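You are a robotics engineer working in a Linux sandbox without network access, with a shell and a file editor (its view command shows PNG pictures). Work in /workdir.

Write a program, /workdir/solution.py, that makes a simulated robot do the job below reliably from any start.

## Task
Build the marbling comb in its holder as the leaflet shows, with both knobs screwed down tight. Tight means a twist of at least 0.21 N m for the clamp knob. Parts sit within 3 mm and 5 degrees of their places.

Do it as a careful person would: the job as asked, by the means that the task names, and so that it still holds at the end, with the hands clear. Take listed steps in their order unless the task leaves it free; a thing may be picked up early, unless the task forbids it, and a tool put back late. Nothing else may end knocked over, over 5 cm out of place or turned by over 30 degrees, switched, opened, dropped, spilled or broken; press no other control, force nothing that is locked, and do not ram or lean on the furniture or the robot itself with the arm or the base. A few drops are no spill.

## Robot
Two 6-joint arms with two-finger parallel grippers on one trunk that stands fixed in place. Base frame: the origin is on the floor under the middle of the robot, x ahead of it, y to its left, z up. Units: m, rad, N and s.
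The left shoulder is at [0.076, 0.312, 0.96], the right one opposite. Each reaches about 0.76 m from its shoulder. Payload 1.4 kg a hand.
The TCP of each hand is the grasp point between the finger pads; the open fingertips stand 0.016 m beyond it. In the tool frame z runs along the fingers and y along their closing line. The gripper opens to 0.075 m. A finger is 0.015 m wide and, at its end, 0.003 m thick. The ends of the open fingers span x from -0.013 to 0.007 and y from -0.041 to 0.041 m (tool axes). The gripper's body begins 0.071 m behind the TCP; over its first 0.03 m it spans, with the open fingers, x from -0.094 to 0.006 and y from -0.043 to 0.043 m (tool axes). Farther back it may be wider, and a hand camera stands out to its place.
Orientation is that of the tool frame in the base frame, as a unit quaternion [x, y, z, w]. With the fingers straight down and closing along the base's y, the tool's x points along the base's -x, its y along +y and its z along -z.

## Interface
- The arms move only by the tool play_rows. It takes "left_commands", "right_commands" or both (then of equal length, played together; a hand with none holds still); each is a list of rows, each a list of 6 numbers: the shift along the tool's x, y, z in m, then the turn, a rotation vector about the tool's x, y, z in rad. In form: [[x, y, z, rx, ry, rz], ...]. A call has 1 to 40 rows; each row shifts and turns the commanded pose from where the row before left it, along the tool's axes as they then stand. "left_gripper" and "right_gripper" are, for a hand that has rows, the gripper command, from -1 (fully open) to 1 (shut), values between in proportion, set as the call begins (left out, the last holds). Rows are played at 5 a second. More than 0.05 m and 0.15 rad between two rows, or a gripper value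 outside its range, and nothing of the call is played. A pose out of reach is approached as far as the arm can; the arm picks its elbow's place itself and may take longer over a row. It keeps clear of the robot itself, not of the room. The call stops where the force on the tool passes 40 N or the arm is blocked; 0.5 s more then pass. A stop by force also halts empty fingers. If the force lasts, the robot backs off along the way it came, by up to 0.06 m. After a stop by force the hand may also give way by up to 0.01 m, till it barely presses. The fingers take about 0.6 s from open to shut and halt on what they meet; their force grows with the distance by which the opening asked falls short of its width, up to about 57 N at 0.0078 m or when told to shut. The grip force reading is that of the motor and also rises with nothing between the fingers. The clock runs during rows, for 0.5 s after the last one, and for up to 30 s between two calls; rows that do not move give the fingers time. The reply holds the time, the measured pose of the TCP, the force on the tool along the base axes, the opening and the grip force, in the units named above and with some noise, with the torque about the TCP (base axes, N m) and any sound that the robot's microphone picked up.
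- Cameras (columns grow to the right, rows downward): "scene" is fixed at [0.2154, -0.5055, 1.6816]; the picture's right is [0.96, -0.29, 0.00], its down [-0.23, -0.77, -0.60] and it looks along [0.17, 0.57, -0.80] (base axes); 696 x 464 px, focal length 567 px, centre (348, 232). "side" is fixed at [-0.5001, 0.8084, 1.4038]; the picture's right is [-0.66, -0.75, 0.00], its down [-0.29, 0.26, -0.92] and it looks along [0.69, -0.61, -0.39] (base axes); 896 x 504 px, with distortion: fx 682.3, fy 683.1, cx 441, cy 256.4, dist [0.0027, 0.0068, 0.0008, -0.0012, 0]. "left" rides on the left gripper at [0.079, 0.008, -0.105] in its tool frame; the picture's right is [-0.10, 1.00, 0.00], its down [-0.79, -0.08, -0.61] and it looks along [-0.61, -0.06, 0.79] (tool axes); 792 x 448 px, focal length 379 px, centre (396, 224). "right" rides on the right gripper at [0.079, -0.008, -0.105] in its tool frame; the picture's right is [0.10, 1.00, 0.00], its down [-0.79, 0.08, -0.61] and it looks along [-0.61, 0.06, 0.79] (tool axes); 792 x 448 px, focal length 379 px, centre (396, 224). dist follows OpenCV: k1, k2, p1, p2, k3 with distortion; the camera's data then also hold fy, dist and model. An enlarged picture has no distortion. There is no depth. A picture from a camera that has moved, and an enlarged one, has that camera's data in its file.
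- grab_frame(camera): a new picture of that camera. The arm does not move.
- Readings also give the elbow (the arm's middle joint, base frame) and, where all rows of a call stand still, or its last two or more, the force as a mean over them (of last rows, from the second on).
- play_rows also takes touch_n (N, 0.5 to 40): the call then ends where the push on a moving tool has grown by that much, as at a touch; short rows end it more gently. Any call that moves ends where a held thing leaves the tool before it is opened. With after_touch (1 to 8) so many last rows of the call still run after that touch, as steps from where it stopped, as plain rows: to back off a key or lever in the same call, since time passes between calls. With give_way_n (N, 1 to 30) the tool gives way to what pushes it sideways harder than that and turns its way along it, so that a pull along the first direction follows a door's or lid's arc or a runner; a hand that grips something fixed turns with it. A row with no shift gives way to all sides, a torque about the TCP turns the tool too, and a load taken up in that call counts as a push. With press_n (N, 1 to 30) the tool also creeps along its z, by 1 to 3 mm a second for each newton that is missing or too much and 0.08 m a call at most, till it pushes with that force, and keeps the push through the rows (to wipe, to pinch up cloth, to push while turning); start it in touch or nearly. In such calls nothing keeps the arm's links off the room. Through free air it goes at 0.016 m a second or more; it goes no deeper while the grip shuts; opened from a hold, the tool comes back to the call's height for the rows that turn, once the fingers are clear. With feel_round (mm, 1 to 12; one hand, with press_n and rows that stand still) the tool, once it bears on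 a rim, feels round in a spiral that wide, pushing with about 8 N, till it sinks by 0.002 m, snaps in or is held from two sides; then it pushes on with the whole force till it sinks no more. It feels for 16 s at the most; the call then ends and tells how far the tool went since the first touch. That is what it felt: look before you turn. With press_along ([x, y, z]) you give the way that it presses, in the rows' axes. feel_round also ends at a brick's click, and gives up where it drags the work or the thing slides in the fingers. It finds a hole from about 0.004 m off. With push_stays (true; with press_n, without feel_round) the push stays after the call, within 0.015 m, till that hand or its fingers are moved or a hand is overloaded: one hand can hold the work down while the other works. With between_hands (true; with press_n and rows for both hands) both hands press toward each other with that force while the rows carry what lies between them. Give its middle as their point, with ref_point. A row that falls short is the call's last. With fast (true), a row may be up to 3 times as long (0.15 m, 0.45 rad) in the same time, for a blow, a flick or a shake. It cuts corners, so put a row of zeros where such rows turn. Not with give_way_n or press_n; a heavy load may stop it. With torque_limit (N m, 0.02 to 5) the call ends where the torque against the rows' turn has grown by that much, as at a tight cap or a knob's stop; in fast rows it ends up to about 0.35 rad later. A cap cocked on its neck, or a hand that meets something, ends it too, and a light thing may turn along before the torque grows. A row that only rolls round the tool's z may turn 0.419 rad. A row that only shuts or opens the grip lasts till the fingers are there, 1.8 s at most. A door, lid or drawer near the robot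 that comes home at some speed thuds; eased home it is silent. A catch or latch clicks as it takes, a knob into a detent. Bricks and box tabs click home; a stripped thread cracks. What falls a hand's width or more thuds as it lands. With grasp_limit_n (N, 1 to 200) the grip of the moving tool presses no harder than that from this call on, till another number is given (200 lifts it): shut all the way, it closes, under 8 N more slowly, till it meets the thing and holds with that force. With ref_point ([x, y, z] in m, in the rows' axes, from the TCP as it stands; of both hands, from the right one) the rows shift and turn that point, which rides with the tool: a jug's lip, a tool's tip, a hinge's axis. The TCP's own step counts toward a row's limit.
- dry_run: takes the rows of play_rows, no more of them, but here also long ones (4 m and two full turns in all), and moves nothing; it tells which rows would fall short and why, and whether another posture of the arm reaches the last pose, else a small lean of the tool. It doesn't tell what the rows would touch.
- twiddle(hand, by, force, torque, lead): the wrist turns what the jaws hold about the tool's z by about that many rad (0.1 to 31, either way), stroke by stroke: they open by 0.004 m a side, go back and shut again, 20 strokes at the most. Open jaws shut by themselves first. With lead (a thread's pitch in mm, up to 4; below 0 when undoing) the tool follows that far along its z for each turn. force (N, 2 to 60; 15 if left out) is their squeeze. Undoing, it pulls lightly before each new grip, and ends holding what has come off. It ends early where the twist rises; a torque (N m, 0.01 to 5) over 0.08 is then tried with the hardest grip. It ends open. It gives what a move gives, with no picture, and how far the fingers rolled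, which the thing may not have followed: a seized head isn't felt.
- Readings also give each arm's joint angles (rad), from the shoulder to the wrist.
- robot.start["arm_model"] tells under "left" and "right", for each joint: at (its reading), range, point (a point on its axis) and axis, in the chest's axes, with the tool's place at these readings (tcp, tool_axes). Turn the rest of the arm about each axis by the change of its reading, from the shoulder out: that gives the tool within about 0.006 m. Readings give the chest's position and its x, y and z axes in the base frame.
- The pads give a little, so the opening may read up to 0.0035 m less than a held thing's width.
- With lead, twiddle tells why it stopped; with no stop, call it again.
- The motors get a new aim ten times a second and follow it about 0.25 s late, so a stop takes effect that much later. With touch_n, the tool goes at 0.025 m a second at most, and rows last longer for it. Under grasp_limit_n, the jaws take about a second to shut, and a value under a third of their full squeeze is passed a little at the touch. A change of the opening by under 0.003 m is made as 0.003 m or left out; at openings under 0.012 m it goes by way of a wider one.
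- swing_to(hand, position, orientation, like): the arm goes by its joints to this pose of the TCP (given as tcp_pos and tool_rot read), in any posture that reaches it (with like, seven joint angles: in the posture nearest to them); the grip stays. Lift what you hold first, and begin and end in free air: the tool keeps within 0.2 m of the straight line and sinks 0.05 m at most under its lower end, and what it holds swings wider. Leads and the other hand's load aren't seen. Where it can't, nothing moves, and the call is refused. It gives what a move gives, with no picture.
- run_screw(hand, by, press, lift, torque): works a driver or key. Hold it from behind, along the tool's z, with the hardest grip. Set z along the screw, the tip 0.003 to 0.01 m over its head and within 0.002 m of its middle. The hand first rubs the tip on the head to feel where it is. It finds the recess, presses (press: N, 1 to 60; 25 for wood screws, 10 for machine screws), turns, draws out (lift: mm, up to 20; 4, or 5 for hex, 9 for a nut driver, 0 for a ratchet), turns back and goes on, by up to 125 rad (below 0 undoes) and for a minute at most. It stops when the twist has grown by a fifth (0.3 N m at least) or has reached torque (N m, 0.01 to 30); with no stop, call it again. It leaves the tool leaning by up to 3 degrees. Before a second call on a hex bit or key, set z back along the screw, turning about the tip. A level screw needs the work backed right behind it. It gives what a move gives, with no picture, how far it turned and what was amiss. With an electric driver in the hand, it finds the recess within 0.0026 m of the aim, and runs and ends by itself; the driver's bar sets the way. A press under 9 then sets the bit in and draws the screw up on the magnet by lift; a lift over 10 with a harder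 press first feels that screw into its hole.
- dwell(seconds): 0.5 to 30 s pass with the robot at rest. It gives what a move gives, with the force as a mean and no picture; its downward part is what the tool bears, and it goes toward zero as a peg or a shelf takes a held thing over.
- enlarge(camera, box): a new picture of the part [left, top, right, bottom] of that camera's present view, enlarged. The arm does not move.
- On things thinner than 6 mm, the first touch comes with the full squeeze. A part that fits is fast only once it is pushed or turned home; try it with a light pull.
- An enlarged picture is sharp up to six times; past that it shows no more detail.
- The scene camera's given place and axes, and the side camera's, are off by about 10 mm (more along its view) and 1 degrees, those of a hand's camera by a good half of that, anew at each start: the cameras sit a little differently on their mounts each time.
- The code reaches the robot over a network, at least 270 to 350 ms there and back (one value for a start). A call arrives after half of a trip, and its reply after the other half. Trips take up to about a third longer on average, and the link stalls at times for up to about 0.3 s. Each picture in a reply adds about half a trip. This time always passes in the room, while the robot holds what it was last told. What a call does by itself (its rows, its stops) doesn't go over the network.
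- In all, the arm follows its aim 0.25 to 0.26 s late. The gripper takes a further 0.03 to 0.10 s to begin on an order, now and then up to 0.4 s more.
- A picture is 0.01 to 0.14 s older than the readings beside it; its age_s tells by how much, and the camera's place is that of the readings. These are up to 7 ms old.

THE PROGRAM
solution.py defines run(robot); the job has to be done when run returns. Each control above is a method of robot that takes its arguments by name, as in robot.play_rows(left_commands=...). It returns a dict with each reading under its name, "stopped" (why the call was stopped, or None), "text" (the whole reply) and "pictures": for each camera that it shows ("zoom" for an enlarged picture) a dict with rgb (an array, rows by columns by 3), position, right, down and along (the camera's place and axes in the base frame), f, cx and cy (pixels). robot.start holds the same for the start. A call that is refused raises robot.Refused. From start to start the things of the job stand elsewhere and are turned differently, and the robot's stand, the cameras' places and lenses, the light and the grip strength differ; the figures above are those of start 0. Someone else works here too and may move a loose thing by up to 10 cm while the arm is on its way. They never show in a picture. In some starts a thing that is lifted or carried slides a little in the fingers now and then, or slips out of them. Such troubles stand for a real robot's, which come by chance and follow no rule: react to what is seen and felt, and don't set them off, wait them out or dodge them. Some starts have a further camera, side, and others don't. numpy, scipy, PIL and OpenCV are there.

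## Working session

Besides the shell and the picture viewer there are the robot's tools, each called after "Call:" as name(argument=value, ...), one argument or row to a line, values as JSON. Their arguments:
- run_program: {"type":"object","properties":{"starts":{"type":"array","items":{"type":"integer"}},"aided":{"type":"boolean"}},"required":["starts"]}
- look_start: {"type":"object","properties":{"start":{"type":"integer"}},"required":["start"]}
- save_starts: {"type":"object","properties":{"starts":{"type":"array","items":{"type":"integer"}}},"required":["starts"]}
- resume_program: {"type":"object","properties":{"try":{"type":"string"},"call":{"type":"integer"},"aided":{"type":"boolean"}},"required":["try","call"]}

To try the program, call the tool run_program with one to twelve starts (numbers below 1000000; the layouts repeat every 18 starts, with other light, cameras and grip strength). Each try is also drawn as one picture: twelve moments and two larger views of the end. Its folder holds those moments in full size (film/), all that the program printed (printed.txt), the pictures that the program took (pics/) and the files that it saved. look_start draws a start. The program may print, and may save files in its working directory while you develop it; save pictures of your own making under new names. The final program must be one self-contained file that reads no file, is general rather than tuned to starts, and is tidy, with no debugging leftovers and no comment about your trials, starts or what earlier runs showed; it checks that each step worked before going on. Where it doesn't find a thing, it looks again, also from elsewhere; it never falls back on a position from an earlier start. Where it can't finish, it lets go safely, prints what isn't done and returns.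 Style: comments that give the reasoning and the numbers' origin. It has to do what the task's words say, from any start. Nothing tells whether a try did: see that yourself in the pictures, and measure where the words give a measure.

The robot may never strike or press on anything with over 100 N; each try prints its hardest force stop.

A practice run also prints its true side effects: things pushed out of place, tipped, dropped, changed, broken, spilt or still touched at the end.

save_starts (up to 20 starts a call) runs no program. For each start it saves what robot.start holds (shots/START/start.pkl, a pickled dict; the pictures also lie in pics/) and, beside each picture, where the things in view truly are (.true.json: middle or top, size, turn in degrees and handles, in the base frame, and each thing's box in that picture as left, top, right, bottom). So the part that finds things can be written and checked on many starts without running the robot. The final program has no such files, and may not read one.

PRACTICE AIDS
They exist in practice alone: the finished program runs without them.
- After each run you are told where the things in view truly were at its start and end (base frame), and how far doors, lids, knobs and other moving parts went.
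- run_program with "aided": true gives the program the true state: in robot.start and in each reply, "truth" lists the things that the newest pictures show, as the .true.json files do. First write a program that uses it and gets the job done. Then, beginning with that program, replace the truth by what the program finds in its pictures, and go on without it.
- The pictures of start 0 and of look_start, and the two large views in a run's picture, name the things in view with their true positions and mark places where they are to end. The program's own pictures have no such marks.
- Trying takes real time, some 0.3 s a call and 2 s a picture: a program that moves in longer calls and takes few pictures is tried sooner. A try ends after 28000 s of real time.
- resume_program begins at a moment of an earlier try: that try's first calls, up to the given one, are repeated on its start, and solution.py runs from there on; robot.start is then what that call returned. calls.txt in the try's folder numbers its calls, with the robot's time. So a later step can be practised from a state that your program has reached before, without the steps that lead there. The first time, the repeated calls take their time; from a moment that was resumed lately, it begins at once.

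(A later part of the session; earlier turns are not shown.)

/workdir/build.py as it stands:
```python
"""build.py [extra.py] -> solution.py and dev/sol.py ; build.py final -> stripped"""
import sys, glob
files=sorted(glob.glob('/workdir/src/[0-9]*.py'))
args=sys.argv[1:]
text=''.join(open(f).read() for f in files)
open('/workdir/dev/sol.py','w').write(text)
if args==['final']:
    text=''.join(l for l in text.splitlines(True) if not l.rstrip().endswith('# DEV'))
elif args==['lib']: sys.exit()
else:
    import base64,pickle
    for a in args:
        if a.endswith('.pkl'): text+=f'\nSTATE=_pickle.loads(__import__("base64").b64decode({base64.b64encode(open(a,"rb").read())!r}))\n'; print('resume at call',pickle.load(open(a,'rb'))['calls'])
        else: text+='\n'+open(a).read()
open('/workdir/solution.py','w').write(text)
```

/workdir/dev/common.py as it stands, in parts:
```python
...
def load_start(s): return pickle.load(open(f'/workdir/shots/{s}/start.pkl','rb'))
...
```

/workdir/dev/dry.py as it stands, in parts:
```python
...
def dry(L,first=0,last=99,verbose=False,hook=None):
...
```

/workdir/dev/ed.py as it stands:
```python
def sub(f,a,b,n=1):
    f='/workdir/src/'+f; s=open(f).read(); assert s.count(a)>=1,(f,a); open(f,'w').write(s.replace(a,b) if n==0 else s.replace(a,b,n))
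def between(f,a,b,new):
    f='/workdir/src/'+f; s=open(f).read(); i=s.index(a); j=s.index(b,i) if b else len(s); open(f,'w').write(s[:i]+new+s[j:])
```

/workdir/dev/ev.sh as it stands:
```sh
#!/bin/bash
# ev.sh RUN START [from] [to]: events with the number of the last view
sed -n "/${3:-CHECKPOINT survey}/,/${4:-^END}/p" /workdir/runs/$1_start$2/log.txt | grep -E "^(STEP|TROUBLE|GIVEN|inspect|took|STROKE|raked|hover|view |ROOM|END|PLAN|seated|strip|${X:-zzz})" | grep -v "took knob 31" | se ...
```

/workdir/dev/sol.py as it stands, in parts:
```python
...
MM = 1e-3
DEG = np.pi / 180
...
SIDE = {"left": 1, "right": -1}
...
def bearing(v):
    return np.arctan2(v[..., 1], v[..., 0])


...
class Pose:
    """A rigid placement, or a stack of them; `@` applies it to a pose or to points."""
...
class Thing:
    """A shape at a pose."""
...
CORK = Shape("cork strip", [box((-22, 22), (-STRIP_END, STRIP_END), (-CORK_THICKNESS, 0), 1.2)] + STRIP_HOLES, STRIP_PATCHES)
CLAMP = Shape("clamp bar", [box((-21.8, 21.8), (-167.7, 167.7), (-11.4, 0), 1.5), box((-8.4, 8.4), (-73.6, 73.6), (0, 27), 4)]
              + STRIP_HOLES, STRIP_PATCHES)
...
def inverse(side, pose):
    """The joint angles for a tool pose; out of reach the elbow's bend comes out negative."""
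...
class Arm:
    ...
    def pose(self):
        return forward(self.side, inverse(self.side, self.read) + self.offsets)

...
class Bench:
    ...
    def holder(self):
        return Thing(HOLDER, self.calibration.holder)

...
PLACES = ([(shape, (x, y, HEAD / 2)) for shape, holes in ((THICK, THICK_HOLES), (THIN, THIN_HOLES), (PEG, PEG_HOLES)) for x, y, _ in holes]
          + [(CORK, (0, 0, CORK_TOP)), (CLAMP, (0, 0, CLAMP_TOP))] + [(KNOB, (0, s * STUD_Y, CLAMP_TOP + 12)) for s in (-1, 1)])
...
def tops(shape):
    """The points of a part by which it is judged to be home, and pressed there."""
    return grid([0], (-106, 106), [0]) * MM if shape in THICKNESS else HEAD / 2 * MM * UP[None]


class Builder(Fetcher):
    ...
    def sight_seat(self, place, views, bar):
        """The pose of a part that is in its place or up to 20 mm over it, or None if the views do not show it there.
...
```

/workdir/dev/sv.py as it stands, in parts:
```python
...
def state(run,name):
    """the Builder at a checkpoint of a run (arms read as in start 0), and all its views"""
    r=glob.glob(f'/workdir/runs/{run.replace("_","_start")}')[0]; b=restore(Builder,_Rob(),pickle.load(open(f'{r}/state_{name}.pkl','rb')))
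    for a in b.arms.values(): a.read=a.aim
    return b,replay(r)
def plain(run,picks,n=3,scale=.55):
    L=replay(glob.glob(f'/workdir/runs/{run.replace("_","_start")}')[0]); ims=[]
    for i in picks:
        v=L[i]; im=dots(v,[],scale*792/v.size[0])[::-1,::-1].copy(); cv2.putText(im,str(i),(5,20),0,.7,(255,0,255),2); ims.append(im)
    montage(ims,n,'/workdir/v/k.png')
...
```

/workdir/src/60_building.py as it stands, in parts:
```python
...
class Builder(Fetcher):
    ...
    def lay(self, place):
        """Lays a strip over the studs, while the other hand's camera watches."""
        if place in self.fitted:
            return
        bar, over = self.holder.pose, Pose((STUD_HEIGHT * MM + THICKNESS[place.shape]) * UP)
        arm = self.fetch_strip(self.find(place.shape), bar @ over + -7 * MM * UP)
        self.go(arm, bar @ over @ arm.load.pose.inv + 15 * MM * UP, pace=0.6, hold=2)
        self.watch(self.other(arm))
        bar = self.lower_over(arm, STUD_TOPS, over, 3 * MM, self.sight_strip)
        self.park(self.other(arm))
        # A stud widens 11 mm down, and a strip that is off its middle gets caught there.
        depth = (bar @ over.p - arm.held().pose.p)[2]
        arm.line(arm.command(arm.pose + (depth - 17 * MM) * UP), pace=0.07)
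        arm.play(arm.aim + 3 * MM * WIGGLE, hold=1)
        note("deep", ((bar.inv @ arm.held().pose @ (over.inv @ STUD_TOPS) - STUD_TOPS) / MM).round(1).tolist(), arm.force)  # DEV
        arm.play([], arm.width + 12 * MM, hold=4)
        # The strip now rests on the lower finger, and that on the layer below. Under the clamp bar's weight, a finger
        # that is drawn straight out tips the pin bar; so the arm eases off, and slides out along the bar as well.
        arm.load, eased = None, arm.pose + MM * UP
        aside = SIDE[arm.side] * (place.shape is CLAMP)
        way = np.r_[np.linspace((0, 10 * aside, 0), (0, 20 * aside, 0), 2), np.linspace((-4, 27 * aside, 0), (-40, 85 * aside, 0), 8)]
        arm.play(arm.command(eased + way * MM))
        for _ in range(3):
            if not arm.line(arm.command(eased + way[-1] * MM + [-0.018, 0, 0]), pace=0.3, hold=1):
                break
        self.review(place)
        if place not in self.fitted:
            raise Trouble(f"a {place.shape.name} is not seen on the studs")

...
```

```bash
cd /workdir; sed -n '/^STEP 15/,/^TROUBLE.*not where/p' runs/023_start89/log.txt | grep -vE "^(settle|look|viewpoint|candidate|sight)" | cut -c1-175 | tr -s ' ' | sed -n '1,95p'
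```

```text
STEP 15 cork strip 850.5 138
play left 860.0 8 [0.5389 0.0078 0.8176] [ 1.9 1.8 -3.4] [-0.1 0.2 0.1] [-1.53 1.05 0.18] [-0.04 -0.01 0.01] 0.04 0.1 
view 136
inspect knob 0.97 223 0.83 [-1.4 -1.3 1.2 0.4 -2. -1.9] at [-53.9 42.5 12.4] 0.0
PLAN knob left 0.49 [-3.694 -0. 7.0961] [ -0. -153. -0.] None
play left 864.0 4 [0.5609 0.0343 0.7839] [-0.5 0. -2.1] [-0. 0.4 -0.1] [-2.25 1.72 0.15] [-0.02 -0.03 0. ] 0.04 0.0 
view 137
hover 0.94 218 [ 0. -2.1 -0.3] [-1.6 2.3 -1.5]
play left 866.4 3 [0.5605 0.0325 0.7824] [-0.8 -0.5 -2.7] [ 0.1 0.3 -0.2] [-2.19 2.03 0.36] [-0.01 -0.01 -0.02] 0.04 0.1 
view 138
hover 0.93 215 [-0. -0.2 -0.1] [-0.5 0.3 -0.1]
play left 869.6 4 [0.5599 0.0316 0.7588] [-0.6 0.1 -2.3] [-0.1 -0.2 -0.1] [-0.31 0.3 0.54] [-0.02 0.01 0. ] 0.04 0.0 
play left 871.1 3 [0.5592 0.0328 0.7554] [ 0.4 -0.6 -1.1] [-0.3 -0.5 -0.1] [ 1.29 -0.78 3.53] [-0.06 0.01 0. ] 0.0398 0.0 
play left 872.6 3 [0.5594 0.0332 0.7554] [ 1.4 -1.8 0.1] [-0.3 -0.6 -0.2] [ 1. -0.67 1.51] [-0.03 0.02 0. ] 0.0398 0.0 
play left 874.1 3 [0.5618 0.0308 0.7581] [ 0. -0.6 -1.6] [-0. -0.1 -0.1] [-1.59 1.06 0.38] [0. 0. 0.03] 0.04 0.0 
play left 875.7 3 [0.5616 0.0314 0.7572] [-1.1 -0.1 -2.3] [ 0.1 -0.1 -0.1] [-2.09 1.27 0.02] [-0.02 0. 0.02] 0.04 0.1 
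play left 877.3 3 [0.5605 0.0324 0.7552] [-1.3 -0.5 -1. ] [ 0.1 -0.1 -0. ] [ 2.22 -0.95 0.88] [ 0. 0.01 -0.02] 0.04 0.1 
play left 879.3 3 [0.5605 0.032 0.7554] [-1.2 -0.1 -1.1] [-0.1 0.1 -0.2] [-0.12 0.09 0.37] [ 0. 0. -0.02] 0.0306 23.3 
took knob 29.6 30.6
play left 880.8 3 [0.5603 0.0319 0.7938] [-0.9 -0.1 0.4] [-0.2 0.1 -0.1] [-1.5 1.1 -1.2] [-0.02 -0.02 -0.02] 0.0306 22.9 
play left 883.5 8 [0.447 0.2146 0.7836] [ 0.3 -0.2 -2.1] [-0.3 0.1 -0.3] [ 1.5 -1. -1.3] [0.01 0.01 0.05] 0.0306 22.6 
play left 885.7 4 [0.4476 0.2144 0.7619] [-0.3 -0.2 -2.6] [-0.1 -0.2 -0.2] [0.01 0.16 0.38] [0.04 0.02 0. ] 0.0306 23.2 
play left 887.2 3 [0.4466 0.214 0.759 ] [ 0.4 0.1 -2.1] [-0. -0.2 -0.1] [ 0.48 -0.15 0. ] [0.02 0.01 0.02] 0.0306 22.5 
play left 888.7 3 [0.4458 0.2134 0.7565] [ 0.8 0.6 -1.9] [-0. -0.1 0. ] [-0.89 0.45 0.35] [-0.01 0.02 0.01] 0.0306 22.7 
play left 890.5 3 [0.447 0.2142 0.7568] [-0.4 -0.2 -2.3] [-0. -0.1 0. ] [-0.71 0.14 0.48] [ 0.01 -0.02 0. ] 0.0405 0.0 
play left 892.0 3 [0.4469 0.2131 0.7848] [-0.1 0.9 -0.8] [-0. -0.1 0.1] [ 1.3 -0.4 -1.2] [ 0.05 -0.02 0.01] 0.0405 0.1 
play left 897.6 10 [0.2792 0.43 0.9808] [ 0.8 -0. -0.8] [-0.2 0.1 -0.3] [-1. -0.9 -0.3] [ 0.01 0.03 -0.01] 0.0405 0.0 
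play right 901.4 14 [ 0.7195 -0.3556 0.8212] [ 1.6 -1.7 -2. ] [ 0. -0.1 -0.3] [-2.51 0.47 0.11] [-0.01 0.01 0.03] 0.0 15.6 
view 139
inspect knob 0.95 236 0.99 [ 0.6 -0.3 2. 0.3 -0.8 19. ] at [ 128. -374.5 12.3] 0.0
toil [0.55 0.25]
play right 922.1 18 [0.4272 0.0076 0.8257] [-1.1 -1. -0.6] [-0.2 -0. -0.2] [-3.07 -2.01 -0.23] [-0.01 0. 0.04] 0.028 0.0 
view 140
inspect clamp bar 0.9 356 0.95 [-0.9 -0.5 2.4 0.1 -0.8 -0. ] at [-194.8 -0.2 24.6] 0.0
PLAN clamp bar right 0.6 [ 0. 40.2976 19.5885] [ 122. -122. -11.] None
play right 926.9 14 [0.4228 0.0282 0.8155] [-0.1 0.5 1.2] [ 0.2 -0. 0.2] [ 0.75 0.36 -0.11] [ 0. -0.03 0. ] 0.028 0.1 
view 141
hover 0.78 80 [-1.4 -0.1 1.2] [ 0.6 -1.5 2.3]
play right 930.5 5 [0.4223 0.0285 0.7871] [-0.7 0.6 -1.1] [0.3 0.2 0.3] [-0.09 -0.24 0.37] [-0.03 -0.02 0.01] 0.028 0.1 
play right 932.0 3 [0.4214 0.0289 0.7821] [-0.4 0.3 -0.3] [0.3 0.1 0. ] [-0.45 0. 0.09] [ 0.01 -0.02 -0.01] 0.028 0.1 
play right 933.9 3 [0.4212 0.0288 0.7807] [-0.2 0.4 1.1] [ 0.2 -0.1 0.1] [-0.82 -0.56 0.21] [ 0.05 0.03 -0.01] 0.0178 48.6 
took clamp bar 18.0 17.8
play right 935.4 3 [0.4219 0.0295 0.8184] [-1.1 -0.3 3.3] [ 0.2 -0.1 0.1] [-0.2 -0.7 -2.1] [0.04 0. 0.01] 0.0178 49.6 
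STROKE right 0.12 [ 167. -382. 10.] [-133. 17. 0.] -7 0.035 to [ 19. -359.]
play right 944.6 24 [ 0.7735 -0.3855 0.9787] [-0.2 -0.4 12. ] [-0.2 -2.5 -0.3] [-1.2 0.3 -2.1] [-0.03 0.07 0.02] 0.0178 48.9 
play right 946.1 3 [ 0.7729 -0.3866 0.9788] [-0.3 0.2 11.2] [-0.2 -2.1 0. ] [-1.72 0.02 -0.77] [-0.03 0.04 0.02] 0.0178 49.1 
play right 948.2 4 [ 0.7733 -0.3855 0.9582] [-0.2 -0.2 10.7] [-0.4 -2.5 0.2] [-2.64 0.17 -0.95] [0.02 0.03 0. ] 0.0178 48.6 
play right 949.7 3 [ 0.7728 -0.386 0.9556] [ 0.1 -0.2 10.8] [-0.5 -2.4 -0. ] [ 0.18 0.02 -1.75] [-0.01 0.07 0.01] 0.0178 48.9 
play right 956.4 12 [ 0.641 -0.3675 0.9554] [-0.2 -1.3 11. ] [-0.1 -2.4 -0. ] [ 1.55 -1.04 -2.82] [-0.01 0.05 0.01] 0.0178 49.2 
raked [ 0.7 0. -0.4]
play right 957.6 2 [ 0.6465 -0.3687 0.9581] [ 0.3 -0.9 8.3] [-0.4 -1.9 0. ] [-0.6 0.6 -1.4] [-0.02 0.04 0.01] 0.0178 49.1 
play right 959.2 3 [ 0.647 -0.369 0.9907] [-0.2 -0.5 10.8] [-0.4 -2.2 0.2] [ 0.7 -1.1 -2.8] [-0.02 0.01 -0.03] 0.0178 49.4 
play right 963.6 14 [ 0.6302 -0.312 0.885 ] [4. 0.7 2.7] [ 0.6 -0.8 -0.3] [-2.22 -0.02 -2.32] [-0.03 -0.01 -0.01] 0.0178 48.8 
view 142
inspect knob 0.98 226 0.98 [ -26.5 4.9 0.3 0.3 -0.5 -121.2] at [ 20. -357.1 12.6] 0.052500000000000095
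play right 971.0 21 [0.4264 0.0143 0.806 ] [-1.8 -0.7 -0. ] [-0.2 0.3 0.2] [-2.5 -1.8 -2.6] [0.04 0. 0.01] 0.0178 48.7 
play right 973.0 4 [0.4256 0.0138 0.7867] [-2.7 -1. -0.8] [-0.3 0.4 -0.2] [-1.53 -1.22 -1.41] [0.06 0.01 0.01] 0.0178 48.8 
play right 974.5 3 [0.4245 0.013 0.7836] [-2.6 -0.5 -0.5] [-0.4 0.5 -0. ] [ 0.54 0.7 -1.81] [ 0.06 -0.02 0.02] 0.0178 49.1 
play right 976.2 3 [0.4259 0.0133 0.7805] [-1.4 -0.3 -1.4] [-0.2 0.5 -0.1] [0.78 1.11 1.78] [-0.2 0.11 -0.01] 0.0178 48.9 
play right 977.8 3 [0.4266 0.0137 0.7803] [-2.2 -0.6 -1.2] [-0.2 0.5 0. ] [-1. -0.54 0.2 ] [0.01 0.01 0.01] 0.0277 0.1 
play right 979.8 5 [0.4259 0.0134 0.836 ] [-1.3 -0.2 1.3] [-0.1 0.4 -0.1] [ 1.4 1.1 -0.6] [0.02 0.01 0.01] 0.0277 0.0 
play right 984.0 16 [ 0.6334 -0.3492 0.8373] [-1. 0.5 -3.6] [ 0. 0.3 -0.1] [-1.91 0.08 -0.04] [ 0. -0.01 0.03] 0.0397 0.1 
view 143
inspect knob 0.92 195 0.93 [-0.9 -1.4 -0.9 -0.1 -0.1 -0. ] at [ 19.1 -358.5 11.7] 0.0
PLAN knob right 0.79 [-4.2984 -0. 6.7471] [ -0. -147. -0.] None
play right 987.3 4 [ 0.6442 -0.3627 0.7828] [-2.6 -1.7 -2. ] [-0.2 0.8 0.1] [-2.03 0.46 0.65] [-0.01 -0.01 0. ] 0.0397 0.0 
view 144
hover 0.91 204 [-0.5 -2.1 0.1] [-2.9 4. -0.3]
play right 989.6 3 [ 0.642 -0.3677 0.7817] [-3.1 -0.3 -2.7] [-0.1 0.8 0.1] [-1.52 0.59 0.27] [ 0.01 -0.01 -0.03] 0.0397 0.0 
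view 145
hover 0.93 231 [ 0. 0.1 -0.3] [-1. -1.6 -0.6]
play right 992.1 3 [ 0.6412 -0.3664 0.7805] [-2.6 -0. -2.6] [-0.2 0.6 -0.3] [-1.1 -0.18 0.41] [-0.01 0.04 0.01] 0.0397 0.1 
view 146
hover 0.93 230 [0.1 1.3 0.4] [ 0.3 -1.6 0.1]
play right 994.7 3 [ 0.6405 -0.3648 0.7792] [-1.6 -0. -1. ] [-0.3 0.4 -0.2] [ 1.8 -0.58 -0.16] [-0.01 0. 0. ] 0.0397 0.1 
view 147
hover 0.91 205 [0.3 1.7 0.2] [ 2.1 -1.4 1. ]
play right 997.3 3 [ 0.6424 -0.3629 0.7813] [-2.1 -0.7 -1.2] [-0.3 0.3 -0.2] [-0.54 0.22 -0.41] [0.02 0. 0.04] 0.0397 0.0 
play right 999.5 4 [ 0.6423 -0.3634 0.7601] [-2.8 -0.5 -3.1] [-0.3 0.3 -0.3] [0.52 0. 0.91] [0.03 0.01 0.02] 0.0397 0.1 
play right 1000.9 3 [ 0.6423 -0.3634 0.7558] [-3.5 -0.4 -2.8] [-0.4 0.4 -0.1] [-0.13 -0.35 0.6 ] [-0.02 0.03 0.01] 0.0397 0.1 
play right 1003.0 3 [ 0.6421 -0.3638 0.7557] [-3.3 -0. -2.6] [-0. 0.5 -0. ] [-0.02 -0.03 0.53] [-0.04 0.02 -0.06] 0.0291 23.7 
took knob 29.6 29.1
play right 1004.5 3 [ 0.6402 -0.3641 0.7929] [-1.2 0.2 0. ] [-0.1 0.3 0.1] [ 0. 0.5 -0.6] [ 0. -0.02 0.01] 0.0291 24.5 
play right 1006.0 3 [ 0.582 -0.3951 0.7821] [-1.4 -1. -1. ] [-0.1 0.4 -0.1] [ 0.4 -0.4 -1.1] [ 0.02 -0.02 -0.02] 0.0291 24.1 
play right 1008.2 4 [ 0.5814 -0.3965 0.7626] [-2.3 -0.7 -2.5] [-0.1 0.4 0. ] [-0.27 0.31 0.17] [-0.02 0.03 0.04] 0.0291 23.9 
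play right 1009.8 3 [ 0.5796 -0.3958 0.7583] [-1.3 -1.1 -1.7] [-0.1 0.4 -0. ] [-1.15 0.06 0.04] [0. 0.02 0. ] 0.0291 23.7 
play right 1011.2 3 [ 0.5801 -0.3951 0.7561] [-0.5 -0.7 -2.3] [ 0. 0. -0.] [-1.25 0.26 0.57] [ 0.07 0. -0.01] 0.0291 24.1 
play right 1013.0 3 [ 0.5819 -0.3952 0.7556] [-2.3 -0.5 -1.8] [-0. 0.5 -0. ] [-0.74 -0.06 0.29] [ 0.01 0.04 -0.02] 0.0392 0.1 
play right 1014.5 3 [ 0.5812 -0.3952 0.7842] [-1.6 -0.6 0. ] [-0. 0.3 -0.1] [-0.2 -0.2 -0.7] [ 0. 0. -0.02] 0.0392 0.0 
CHECKPOINT near 524
play right 1019.8 10 [ 0.2818 -0.4302 0.9791] [-1.8 0.3 0.9] [0.4 0.6 0.4] [ 1.6 -0.4 1. ] [-0.02 0. -0.04] 0.0392 0.0 
play left 1024.1 17 [0.4767 0.0093 0.8058] [ 1.4 -0.1 -1.4] [-0.2 -0. 0.1] [-0.75 0.17 0. ] [-0.01 -0.02 0. ] 0.0546 0.0 
view 148
inspect cork strip 0.99 279 0.94 [-0.8 -1.4 1.2 -0.5 1.4 0.1] at [-118.6 -1. 15.3] 0.0
PLAN cork strip left 0.77 [-0. 82.4538 7.7502] [-110. -110. 30.] None
```

```bash
cd /workdir; sed -n '/^view 148/,/^TROUBLE.*not where/p' runs/023_start89/log.txt | grep -vE "^(settle|look|viewpoint|candidate|sight)" | cut -c1-160 | tr -s ' ' | awk '/^face/{p=1} p' | awk '/^on |^deep/{q=1} q||!/^play/' | sed -n '1,75p'
```

```text
face [-6. -0. -2.] 10 -1.0 0.97
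meeting [0.5308 0.0565 0.9541] 19 0.24
took cork strip 4.0 3.0
view 150
view 151
in hand 1.0 239 [ 1.6 0.8 -2.1 -1.1 0. 0.5]
bar 0.93 275 [0.7 0.4 0.5] [-0.2 0.3 -0. ] 0.97 267 [-0.1 -0. 0.1]
view 152
view 153
in hand 0.96 233 [-0.8 0.2 -1.1 -0.1 0.1 0.1]
off [[0.6, -0.8, 3.1], [0.0, -0.8, 3.9]]
view 154
view 155
in hand 1.0 240 [ 1.3 -1.3 1.2 0.1 -0.1 -0.2]
off [[1.0, -1.3, 4.7], [3.0, -1.3, 6.3]]
view 156
view 157
in hand 0.98 238 [ 0.2 -1.4 0. 0.1 -0.1 -0.1]
off [[0.3, -1.3, 2.7], [-0.5, -1.3, 2.0]]
view 158
view 159
in hand 0.93 224 [ 0.3 -0.7 -1. -0.1 0.1 -0.1]
on 0 [[0.4, -0.5, -8.6], [-0.5, -0.5, -9.7]] [ 1.5 0.9 -0.9]
play right 1092.4 4 [ 0.6112 -0.0047 0.843 ] [-1.1 0.1 -0.2] [ 0.4 -0. -0.2] [-0.38 -0.34 -0.18] [ 0.01 0.03 -0.02] 0.019 0.0 
play right 1094.4 5 [ 0.5566 -0.0165 0.842 ] [-0.2 -0.1 1.3] [ 0.5 -0.3 -0.3] [ 1.6 0.5 -0.6] [-0.05 0.01 0.01] 0.019 0.2 
view 160
view 161
bar 0.88 91 [ 0.5 -0.3 1.2] [-0.3 0. -0.2] 0.98 89 [-0. 0. 0.1]
seated cork strip 0.57 109 0 [-0.2 1.1 6.5 2.4 0.9 -0.1]
TROUBLE a cork strip does not seem to sit in its place persist:2418/lay:2245/confirm:2113
play right 1100.5 5 [ 0.5567 -0.0167 0.8991] [-0.3 0.1 -0.8] [ 0.2 0.1 -0.3] [ 0.4 -0.1 -0.6] [0.03 0.02 0. ] 0.019 0.0 
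play right 1105.5 20 [ 0.2792 -0.4278 0.9822] [ 0.8 -2.2 -2.2] [ 0.4 0.2 -0.2] [ 1. -0.9 1.1] [-0.02 0.06 0. ] 0.019 0.1 
play left 1107.2 3 [0.5025 0.081 1.0069] [-0. -0.3 -0.6] [-0.1 0.4 0. ] [-1.17 0.36 -0.65] [0.03 0.03 0.04] 0.0099 0.0 
play left 1109.2 5 [0.5033 0.081 1.0631] [-0.9 -0.2 -1.8] [-0.1 0.4 0. ] [ 1.8 -0.5 1.7] [-0.01 0. 0.02] 0.0099 0.2 
play left 1112.9 13 [0.2811 0.4297 0.9809] [-1.1 0.4 -0.9] [-0.1 -0. -0.2] [1.2 0.6 0.3] [-0.02 0. 0.05] 0.0099 0.1 
play right 1117.2 17 [ 0.5495 -0.0207 0.9244] [ 0.7 -0.2 -2. ] [-0. 0.1 -0.2] [-1.61 -0.35 -0.38] [0.03 0.01 0.02] 0.0 32.2 
view 162
bar 0.93 291 [1. 0.4 1.8] [ 0.3 -0.3 -0.5] 0.94 245 [-0. 0. 0.]
seated cork strip 0.45 122 0 [ 0.2 -0.4 1.8 -2. -0.5 -0.2]
play right 1122.2 5 [ 0.3924 -0.0801 0.9054] [-2.1 0.3 -1.4] [0.2 0.2 0.3] [-2.7 -1.2 0.2] [-0.01 -0.01 -0.05] 0.0 32.8 
view 163
play right 1125.7 10 [ 0.4488 -0.1781 0.9089] [ 0.5 -0.1 -0.8] [0.2 0.2 0.1] [2.2 0.5 0. ] [-0.02 0. 0.03] 0.0 32.0 
view 164
play right 1129.5 10 [ 0.2815 -0.4296 0.9807] [-1.4 -0.3 -0.7] [ 0.2 0.2 -0.1] [ 0.5 -0.1 -0.1] [ 0. 0. -0.03] 0.0 31.9 
play left 1132.7 11 [0.3694 0.1061 0.9114] [ 0.9 -0.1 -1.9] [ 0.2 -0.2 0.3] [-1.7 0.9 -0.1] [0.02 0.02 0. ] 0.0 34.7 
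view 165
play left 1137.0 14 [0.4165 0.1942 0.9106] [-0. 1.7 -0.5] [ 0.1 0.2 -0.4] [-0.9 -0.7 -0.1] [-0.01 0.02 0.02] 0.0 35.0 
view 166
play left 1142.5 18 [0.3001 0.0834 0.9037] [ 0.5 -0.7 -0.1] [ 0.1 -0.3 0.5] [-0.5 -1.3 0.7] [0.01 0. 0.05] 0.0 34.3 
view 167
play left 1147.2 15 [0.5131 0.4324 0.9052] [ 0.3 -0.5 -1.8] [-0.3 0.1 -0.2] [ 0.5 -0.6 0.3] [-0.05 0.01 0. ] 0.0 34.2 
view 168
play left 1150.0 6 [0.4173 0.455 0.9215] [1.3 0.2 0.4] [-0.2 -0.6 0.1] [ 1. 1.2 -1.1] [ 0.02 0.05 -0.02] 0.0 34.6 
view 169
play left 1152.7 6 [0.5453 0.3307 0.9339] [-1. 1.2 -1.9] [ 0.2 0.6 -0. ] [-1.6 -0.8 -0.9] [0. 0. 0.01] 0.0 33.8 
view 170
play left 1156.5 9 [0.2789 0.4293 0.9812] [ 1.1 0.7 -1.2] [0.1 0.1 0.1] [ 0.9 -0.5 1.6] [ 0.02 -0.01 0. ] 0.0 34.7 
play right 1158.4 5 [ 0.3814 -0.4413 0.9016] [ 1. -0.6 -1.1] [-0.1 -0.3 0.2] [-1. 1.1 0.1] [ 0.03 -0.03 -0.02] 0.0 32.2 
view 171
play right 1161.9 10 [ 0.2919 -0.0739 0.9433] [-0.4 -0.5 -0.5] [-0.1 0.1 -0.1] [-0.7 -0.5 0.1] [ 0.03 0. -0.01] 0.0 32.4 
view 172
play right 1166.0 13 [ 0.4476 -0.513 0.9012] [ 1.2 -1.6 -0.7] [0.3 0.2 0.3] [-0.1 0.4 0.1] [ 0.05 0.01 -0.01] 0.0 32.5 
view 173
play right 1169.3 9 [ 0.3997 -0.1652 0.9038] [ 0.1 -0.5 -0.2] [ 0.1 -0.1 -0.3] [-0.2 -0.1 -0.4] [-0.02 0. 0.02] 0.0 32.5 
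view 174
strip cork strip [np.float64(0.3), np.float64(0.26), np.float64(0.27), np.float64(0.27)]
strip clamp bar [np.float64(0.61), np.float64(0.42), np.float64(0.44), np.float64(0.37)]
play right 1179.7 6 [ 0.4446 -0.0391 0.8264] [-0.3 -1.1 -2.4] [-0.6 0.2 -0.1] [-0.67 0.13 0.16] [ 0. -0.01 0.01] 0.028 0.0 
view 175
inspect clamp bar 0.87 344 0.93 [-1. -0.1 2. 0.4 -0.1 0.1] at [-192.9 -13.9 24.2] 0.0
PLAN clamp bar right 0.86 [-0. -0. 19.3] [ 127. -127. -0.] None
play right 1188.8 14 [ 0.4263 -0.0262 0.815 ] [-0.1 1. 0.8] [ 0. -0.3 0.5] [ 1.72 1.42 -0.39] [-0.04 -0.02 -0.03] 0.028 0.1 
view 176
hover 0.89 85 [-0.8 0. 1.7] [ 1. -0.8 2.5]
play right 1192.3 5 [ 0.4255 -0.0241 0.7866] [ 0. -0.1 -1.2] [ 0.3 -0. 0.4] [-0.99 -0.87 0.23] [-0.03 0.03 -0.01] 0.028 0.0 
```

```bash
cd /workdir/dev; cat > t73.py <<'E'
from sv import *
import sol,os
os.environ['V']='1'
b,L=state('023_89','near')
place=Thing(CORK,b.holder.pose@Pose(np.array(PLACES[15][1])*MM))
for i in (162,162):
    v=L[i]; s=b.sight_seat(place,[v],b.holder.pose); print(s and ((s@tops(CORK)-place.pose@tops(CORK))[:,2]/MM).round(1))
E
python t73.py; cat all.txt; X="zzz" W=120 ./ev.sh 023 89 "^view.175" | head -50
```

```text
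bar 0.93 291 [0.9 0.4 1.8] [ 0.3 -0.3 -0.5] 0.94 245 [-0.  0.  0.]
seated cork strip 0.42 109 0 [ 1.5 -0.4  0.5 -2.6  1.  -0. ]
None
bar 0.93 291 [0.9 0.4 1.8] [ 0.3 -0.3 -0.5] 0.94 245 [-0.  0.  0.]
seated cork strip 0.47 74 0 [-0.4 -0.1 -9.6 -1.7  0.3  0.2]
None
175: inspect clamp bar 0.87 344 0.93 [-1. -0.1 2. 0.4 -0.1 0.1] at [-192.9 -13.9 24.2] 0.0
175: PLAN clamp bar right 0.86 [-0. -0. 19.3] [ 127. -127. -0.] None
176: hover 0.89 85 [-0.8 0. 1.7] [ 1. -0.8 2.5]
176: took clamp bar 18.0 17.8
177: inspect cork strip 0.4 52 0.37 [-3.9 -0.3 -5.4 12. 11. 0.5] at [ -94.2 -208.7 11.1] 0.0
177: TROUBLE a cork strip is not where it was lay:2233/fetch_strip:2223/fetch:1974/inspect:1665
178: seated cork strip 0.37 100 0 [-0.5 -0.6 4.3 -2.4 0.5 -0. ]
188: strip cork strip [np.float64(0.29), np.float64(0.3), np.float64(0.27), np.float64(0.27)]
188: strip clamp bar [np.float64(0.62), np.float64(0.41), np.float64(0.39), np.float64(0.39)]
189: inspect clamp bar 0.87 336 0.82 [-0.3 1. 3. 0.4 -0.4 0. ] at [-192.9 -15.5 23.6] 0.0
189: PLAN clamp bar right 0.86 [-0. -0. 19.3] [ 127. -127. -0.] None
190: hover 0.86 80 [-2.1 -0.1 1.5] [-0.2 -1.9 1.7]
190: took clamp bar 18.0 17.8
191: inspect cork strip 0.3 36 0.35 [-6.7 -5.9 4.7 18.2 14.1 -0.2] at [ -98.2 -206.8 8.7] 0.0
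191: TROUBLE a cork strip is not where it was lay:2233/fetch_strip:2223/fetch:1974/inspect:1665
192: seated cork strip 0.39 106 0 [-1. -0.4 11.4 3.2 2.4 -0.1]
202: strip cork strip [np.float64(0.31), np.float64(0.33), np.float64(0.35), np.float64(0.31)]
202: strip clamp bar [np.float64(0.53), np.float64(0.42), np.float64(0.43), np.float64(0.4)]
203: inspect clamp bar 0.88 338 0.92 [-1.9 1.3 3.8 -0.1 0.2 -0. ] at [-193.7 -13.1 25.1] 0.0
203: PLAN clamp bar right 0.86 [-0. -0. 19.3] [ 127. -127. -0.] None
204: hover 0.82 81 [-1.2 -0. 0.7] [-0. -0.3 0.5]
204: took clamp bar 18.0 17.8
205: inspect cork strip 0.47 77 0.41 [-0.8 -3. -0. -0.2 -0.4 0.1] at [-183. 299.5 11.9] 0.0
205: TROUBLE a cork strip is not where it was lay:2233/fetch_strip:2223/fetch:1974/inspect:1665
206: seated cork strip 0.39 111 0 [-0.1 -0.5 0.7 -1.8 0.6 0. ]
216: strip cork strip [np.float64(0.28), np.float64(0.28), np.float64(0.28), np.float64(0.25)]
216: strip clamp bar [np.float64(0.51), np.float64(0.44), np.float64(0.41), np.float64(0.34)]
217: inspect cork strip 0.22 42 0.37 [ -5.8 9.9 -16.7 -0.1 0.7 1.3] at [-228.1 -295.3 -0.3] 0.0
217: TROUBLE a cork strip is not where it was lay:2233/fetch_strip:2223/fetch:1974/inspect:1665
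218: seated cork strip 0.36 95 0 [-0.3 0.3 16.7 0.2 1.7 0.3]
228: strip cork strip [np.float64(0.34), np.float64(0.36), np.float64(0.34), np.float64(0.32)]
228: strip clamp bar [np.float64(0.53), np.float64(0.4), np.float64(0.43), np.float64(0.11)]
229: inspect cork strip 0.23 42 0.42 [ 5.9 7.6 17.6 -1.7 -0.9 -0.1] at [-170.7 292.5 20.6] 0.0
229: TROUBLE a cork strip is not where it was lay:2233/fetch_strip:2223/fetch:1974/inspect:1665
229: GIVEN UP 15
239: strip cork strip [np.float64(0.31), np.float64(0.32), np.float64(0.31), np.float64(0.33)]
239: strip clamp bar [np.float64(0.58), np.float64(0.36), np.float64(0.4), np.float64(0.35)]
239: END ['cork strip', 'clamp bar', 'knob', 'knob'] 1625.4 314 240
```

```bash
cd /workdir/dev; python -c "
from sv import *
plain('023_89',[158,159,160,161,162,178],3,.58)
"
```

```text
(no output)
```

View /workdir/v/k.png

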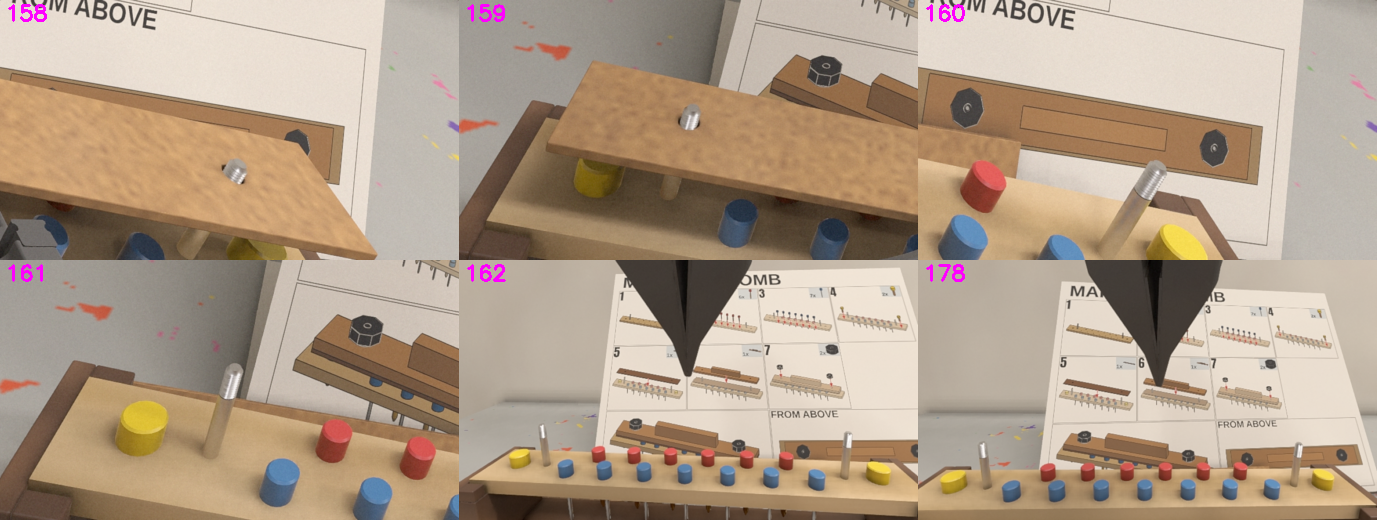

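```bash
cd /workdir/dev; for i in $(seq 56); do [ -s all.txt ] && break; sleep 10; done; cat o1.txt o2.txt | cut -c1-260
```

```text
0 ok 512s 192c 54v cpu86 13:guider0.42 14:clampl0.39> 14:clampl0.39 ~l0.072 14:guidel0.31> 16:clampr0.33 T45:137 T50:136 GAP (-0.0077, ['fetch_strip', 'hand_over'], '16') LEE (-0.14, ['persist', 'lay'], '16')
1 ok 476s 190c 54v cpu62 13:guider0.49 14:guidel0.67> ~l0.12 16:clampl0.36 T55:93 T45:96 GAP (-0.0073, ['fetch_strip', 'hand_over'], '16') LEE (0.0, ['park', 'go'], '15')
2 ok 796s 291c 66v cpu191 ~r0.105 ~r0.096 ~r0.041 ~r0.014 ~r0.01 ~r0.01 ~r0.018 ~r0.004 13:clampl0.38 ~l0.064 ~l0.01 ~l0.032 ~l0.01 ~l0.016 ~l0.022 ~l0.034 ~l0.003 !!13 a guide peg is out of reach insert/fetch_for/fetch 14:guider0.39> 16:clampr0.36 T45:139 T45
3 ok 534s 216c 58v cpu42 13:guider0.59> 14:guidel0.59> ~l0.12 16:clampl0.37 T50:93 T45:96 GAP (-0.0073, ['fetch_strip', 'hand_over'], '16') LEE (-0.0, ['park', 'go'], '16')
4 ok 383s 146c 46v cpu21 16:clampr0.36 T45:139 T45:99 GAP (-0.0077, ['fetch_strip', 'hand_over'], '16') LEE (-0.02, ['persist', 'lay'], '16')
5 ok 451s 170c 50v cpu29 13:guider0.37> 14:guidel0.52> 16:clampr0.36 T50:139 T55:137 GAP (-0.0077, ['fetch_strip', 'hand_over'], '16') LEE (-0.12, ['persist', 'lay'], '16')
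6 ok 566s 227c 61v cpu121 ~r0.115 13:guider0.21> 14:guider0.18> ~r0.154 ~r0.111 16:clampl0.37 T45:93 T45:93 GAP (-0.0073, ['fetch_strip', 'hand_over'], '16') LEE (0.02, ['persist', 'lay'], '16')
7 ok 456s 173c 50v cpu27 16:clampl0.36 T55:136 T45:137 GAP (-0.0073, ['fetch_strip', 'hand_over'], '16') LEE (-0.1, ['persist', 'lay'], '16')
9 ok 611s 240c 62v cpu117 ~l0.12 ~l0.104 ~l0.074 14:guidel0.16> 15:clampr0.32 ~r0.067 16:clampr0.37 T60:93 T45:93 GAP (-0.0035, ['persist', 'lay'], '16') LEE (-0.01, ['persist', 'lay'], '16')
10 ok 525s 215c 58v cpu68 13:guider0.6> 14:guidel0.67> ~r0.121 16:clampl0.3 T65:93 T75:93 GAP (-0.0069, ['fetch_strip', 'hand_over'], '16') LEE (0.04, ['persist', 'lay'], '16')
11 ok 630s 238c 62v cpu157 13:guider0.41> ~r0.124 ~r0.105 ~r0.092 ~r0.048 16:clampr0.36 T45:136 T45:96 GAP (-0.0077, ['fetch_strip', 'hand_over'], '16') LEE (-0.0, ['park', 'go'], '16')
12 ok 513s 210c 56v cpu20 14:guidel0.67> 16:clampr0.35> 16:clampl0.36 T55:93 18:knobl0.52> T80:93 GAP (-0.0076, ['fetch_strip', 'hand_over'], '16') LEE (-0.0, ['park', 'go'], '15')
13 ok 531s 209c 57v cpu78 14:guidel0.27> ~r0.146 ~r0.142 16:clampr0.36 T45:96 T60:93 GAP (-0.0077, ['fetch_strip', 'hand_over'], '16') LEE (0.1, ['fetch_strip', 'hand_over'], '16')
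```

```bash
cd /workdir/dev; cat > t74.py <<'E'
from dry import *
sol.print=lambda *a:0
def hook(b,st):
    for a in b.arms.values():
        def wrap_(a,real=a.play):
            def play(aims,opening=None,**k):
                aims=list(aims); who=[f.name for f in traceback.extract_stack()][-3:]
                if 'lay' in who and aims and st['ctx']=='16' and not a.load:
                    P=Pose([p.p for p in aims],[p.R for p in aims]); q=inverse(a.side,P)
                    print(a.side,'hold',np.round(P.p[0],3),np.round(P.p[-1],3),'head',round(bearing(P.R[0,:,2])/DEG),'q0',q[0].round(2),'q1',q[-1].round(2))
                return real(aims,opening,**k)
            a.play=play
        wrap_(a)
    b.bring_knobs_near=lambda:0
for L in sys.argv[1:]: dry(int(L),15,17,False,hook)
E
OMP_NUM_THREADS=1 python t74.py 0 5 7 4 1 10 | cut -c1-230; python -c "
from sv import *
m=load_start(0)['arm_model']['left']
print([j['range'] for j in (m['joints'] if 'joints' in m else m)] if not isinstance(m,dict) or 'joints' in m else m.keys())"
```

```text
left hold [0.576 0.071 0.849] [0.532 0.144 0.85 ] head 0 q0 [-0.66  1.1   1.57 -1.08  0.66  1.53] q1 [-0.58  1.    1.95 -1.36  0.57  1.53]
left hold [0.523 0.144 0.85 ] [0.514 0.144 0.85 ] head 0 q0 [-0.59  0.99  1.98 -1.38  0.59  1.53] q1 [-0.61  0.99  2.01 -1.41  0.6   1.53]
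0 ok 158s 52c 18v cpu13 16:clampr0.33 GAP (-0.0077, ['fetch_strip', 'hand_over'], '16') LEE (-0.14, ['persist', 'lay'], '16')
left hold [0.563 0.02  0.865] [0.522 0.094 0.865] head 1 q0 [-0.77  1.15  1.43 -1.06  0.78  1.59] q1 [-0.7   1.02  1.84 -1.34  0.71  1.59]
left hold [0.513 0.094 0.865] [0.504 0.094 0.865] head 1 q0 [-0.72  1.01  1.87 -1.37  0.73  1.59] q1 [-0.73  1.01  1.9  -1.39  0.74  1.59]
5 ok 174s 54c 18v cpu11 16:clampr0.36 GAP (-0.0077, ['fetch_strip', 'hand_over'], '16') LEE (-0.12, ['persist', 'lay'], '16')
right hold [ 0.559 -0.008  0.865] [ 0.521 -0.084  0.865] head -1 q0 [ 0.79  1.15  1.4  -1.04 -0.81 -1.54] q1 [ 0.73  1.03  1.81 -1.33 -0.74 -1.54]
right hold [ 0.512 -0.084  0.865] [ 0.503 -0.084  0.864] head -1 q0 [ 0.74  1.02  1.84 -1.35 -0.76 -1.54] q1 [ 0.76  1.01  1.87 -1.37 -0.77 -1.54]
7 ok 184s 55c 18v cpu15 16:clampl0.36 GAP (-0.0073, ['fetch_strip', 'hand_over'], '16') LEE (-0.1, ['persist', 'lay'], '16')
left hold [ 0.563 -0.029  0.867] [0.523 0.046 0.867] head 0 q0 [-0.84  1.22  1.23 -0.95  0.84  1.56] q1 [-0.79  1.06  1.69 -1.24  0.79  1.56]
left hold [0.514 0.046 0.867] [0.505 0.046 0.867] head 0 q0 [-0.8   1.05  1.72 -1.27  0.8   1.56] q1 [-0.82  1.04  1.75 -1.29  0.82  1.56]
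4 ok 171s 54c 18v cpu13 16:clampr0.36 GAP (-0.0077, ['fetch_strip', 'hand_over'], '16') LEE (-0.02, ['persist', 'lay'], '16')
right hold [0.623 0.039 0.859] [ 0.584 -0.036  0.858] head 1 q0 [ 0.77  1.36  0.88 -0.71 -0.75 -1.51] q1 [ 0.71  1.15  1.43 -1.04 -0.69 -1.51]
right hold [ 0.575 -0.036  0.858] [ 0.566 -0.036  0.858] head 1 q0 [ 0.72  1.14  1.47 -1.06 -0.71 -1.51] q1 [ 0.73  1.12  1.5  -1.09 -0.72 -1.51]
1 ok 176s 55c 18v cpu14 16:clampl0.36 GAP (-0.0073, ['fetch_strip', 'hand_over'], '16') LEE (0.0, ['park', 'go'], '15')
right hold [ 0.669 -0.109  0.863] [ 0.63  -0.185  0.863] head 0 q0 [ 0.49  1.22  1.24 -0.92 -0.49 -1.58] q1 [ 0.38  1.09  1.62 -1.17 -0.38 -1.58]
right hold [ 0.621 -0.185  0.863] [ 0.612 -0.185  0.862] head 0 q0 [ 0.38  1.07  1.66 -1.2  -0.39 -1.58] q1 [ 0.39  1.06  1.7  -1.23 -0.4  -1.58]
10 ok 180s 55c 18v cpu11 16:clampl0.36 GAP (-0.0076, ['fetch_strip', 'hand_over'], '16') LEE (0.04, ['persist', 'lay'], '16')
dict_keys(['at', 'range', 'point', 'axis', 'slides', 'tcp', 'tool_axes'])
```

```bash
cd /workdir/dev; cat all.txt | grep -E "^(8|14|15|16|17|2) " | cut -c1-420; cat > p1.py <<'E'
from ed import *
sub('60_building.py','''        aside = SIDE[arm.side] * (place.shape is CLAMP)''','''        aside = -SIDE[arm.side] * (place.shape is CLAMP)  # this way the hand keeps its distance from the shoulder''')
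E
python p1.py; cd ..; python build.py lib; cd dev; cat o1.txt o2.txt | grep -E "^(8|14|15|16|17|2) " | cut -c1-420; OMP_NUM_THREADS=1 python t74.py 0 5 1 3 10 9 12 2>&1 | grep -v "hold.*q0 \[[^]]*\] q1 xx" | cut -c1-230
```

```text
2 ok 796s 291c 66v cpu191 ~r0.105 ~r0.096 ~r0.041 ~r0.014 ~r0.01 ~r0.01 ~r0.018 ~r0.004 13:clampl0.38 ~l0.064 ~l0.01 ~l0.032 ~l0.01 ~l0.016 ~l0.022 ~l0.034 ~l0.003 !!13 a guide peg is out of reach insert/fetch_for/fetch 14:guider0.39> 16:clampr0.36 T45:139 T45:96 GAP (-0.0077, ['fetch_strip', 'hand_over'], '16') LEE (0.05, ['fetch', 'rake'], '13')
14 ok 746s 290c 67v cpu268 13:clampr0.22 ~r0.04 ~r0.04 ~r0.039 ~r0.043 ~r0.031 ~r0.02 13:clampr0.16 !!13 a guide peg is out of reach insert/fetch_for/fetch 14:clampr0.15 14:clampr0.13 !!14 a guide peg is out of reach insert/fetch_for/fetch 15:clampr0.52> ~l0.14 ~l0.046 16:clampl0.37 T45:93 T55:93 GAP (-0.0073, ['fetch_strip', 'hand_over'], '16') LEE (-0.05, ['persist', 'lay'], '16')
15 ok 403s 148c 46v cpu25 16:clampl0.37 T45:93 T50:93 GAP (-0.0073, ['fetch_strip', 'hand_over'], '16') LEE (-0.04, ['persist', 'lay'], '16')
left hold [0.577 0.051 0.849] [ 0.541 -0.025  0.85 ] head 0 q0 [-0.69  1.12  1.5  -1.04  0.69  1.53] q1 [-0.86  1.18  1.34 -0.93  0.86  1.53]
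left hold [ 0.532 -0.026  0.85 ] [ 0.523 -0.026  0.85 ] head 0 q0 [-0.88  1.17  1.37 -0.95  0.88  1.53] q1 [-0.89  1.16  1.4  -0.97  0.89  1.53]
0 ok 166s 53c 18v cpu15 16:clampr0.33 GAP (-0.0077, ['fetch_strip', 'hand_over'], '16') LEE (-0.0, ['park', 'go'], '16')
left hold [ 0.563 -0.     0.865] [ 0.524 -0.076  0.864] head 1 q0 [-0.8   1.18  1.35 -1.01  0.81  1.59] q1 [-0.96  1.26  1.14 -0.88  0.97  1.59]
left hold [ 0.515 -0.076  0.864] [ 0.506 -0.076  0.863] head 1 q0 [-0.97  1.24  1.17 -0.9   0.98  1.59] q1 [-0.98  1.23  1.21 -0.92  1.    1.59]
5 ok 174s 54c 18v cpu12 16:clampr0.36 GAP (-0.0077, ['fetch_strip', 'hand_over'], '16') LEE (0.0, ['park', 'go'], '16')
right hold [0.623 0.059 0.859] [0.581 0.133 0.859] head 1 q0 [ 0.79  1.42  0.75 -0.63 -0.78 -1.51] q1 [ 0.93  1.61  0.34 -0.41 -0.92 -1.51]
right hold [0.572 0.133 0.858] [0.564 0.133 0.858] head 1 q0 [ 0.94  1.56  0.44 -0.46 -0.93 -1.51] q1 [ 0.95  1.52  0.52 -0.51 -0.94 -1.51]
1 ok 151s 52c 18v cpu13 16:clampl0.36 GAP (-0.0073, ['fetch_strip', 'hand_over'], '16') LEE (-0.12, ['persist', 'lay'], '16')
right hold [0.614 0.01  0.862] [0.575 0.085 0.861] head -1 q0 [ 0.74  1.29  1.06 -0.82 -0.76 -1.52] q1 [ 0.89  1.38  0.83 -0.69 -0.9  -1.52]
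right hold [0.566 0.085 0.861] [0.557 0.085 0.861] head -1 q0 [ 0.9   1.36  0.88 -0.72 -0.92 -1.52] q1 [ 0.92  1.34  0.93 -0.75 -0.93 -1.52]
3 ok 170s 54c 18v cpu10 16:clampl0.37 GAP (-0.0073, ['fetch_strip', 'hand_over'], '16') LEE (0.15, ['hand_over', 'go'], '16')
right hold [ 0.668 -0.089  0.863] [ 0.627 -0.014  0.862] head 0 q0 [ 0.52  1.24  1.17 -0.88 -0.53 -1.58] q1 [ 0.69  1.27  1.12 -0.85 -0.69 -1.58]
right hold [ 0.618 -0.015  0.862] [ 0.609 -0.015  0.862] head 0 q0 [ 0.7   1.25  1.17 -0.88 -0.71 -1.58] q1 [ 0.71  1.23  1.21 -0.91 -0.72 -1.58]
10 ok 164s 53c 18v cpu8 16:clampl0.36 GAP (-0.0076, ['fetch_strip', 'hand_over'], '16') LEE (0.01, ['empty_hands', 'rise'], '16')
left hold [0.634 0.098 0.844] [0.594 0.023 0.845] head 1 q0 [-0.55  1.18  1.38 -0.94  0.56  1.59] q1 [-0.72  1.2   1.3  -0.89  0.73  1.59]
left hold [0.585 0.023 0.845] [0.576 0.023 0.845] head 1 q0 [-0.73  1.19  1.34 -0.91  0.75  1.59] q1 [-0.75  1.17  1.38 -0.94  0.76  1.59]
9 ok 169s 54c 18v cpu10 16:clampr0.37 GAP (-0.0035, ['persist', 'lay'], '16') LEE (0.09, ['fetch_strip', 'hand_over'], '15')
right hold [ 0.66  -0.088  0.871] [ 0.616 -0.015  0.869] head 0 q0 [ 0.53  1.23  1.21 -0.93 -0.54 -1.6 ] q1 [ 0.7   1.24  1.17 -0.91 -0.71 -1.6 ]
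right hold [ 0.607 -0.016  0.869] [ 0.598 -0.016  0.869] head 0 q0 [ 0.71  1.22  1.22 -0.94 -0.72 -1.6 ] q1 [ 0.72  1.2   1.27 -0.97 -0.73 -1.6 ]
12 ok 194s 66c 20v cpu11 16:clampr0.35> 16:clampl0.36 GAP (-0.0076, ['fetch_strip', 'hand_over'], '16') LEE (0.01, ['empty_hands', 'rise'], '16')
```

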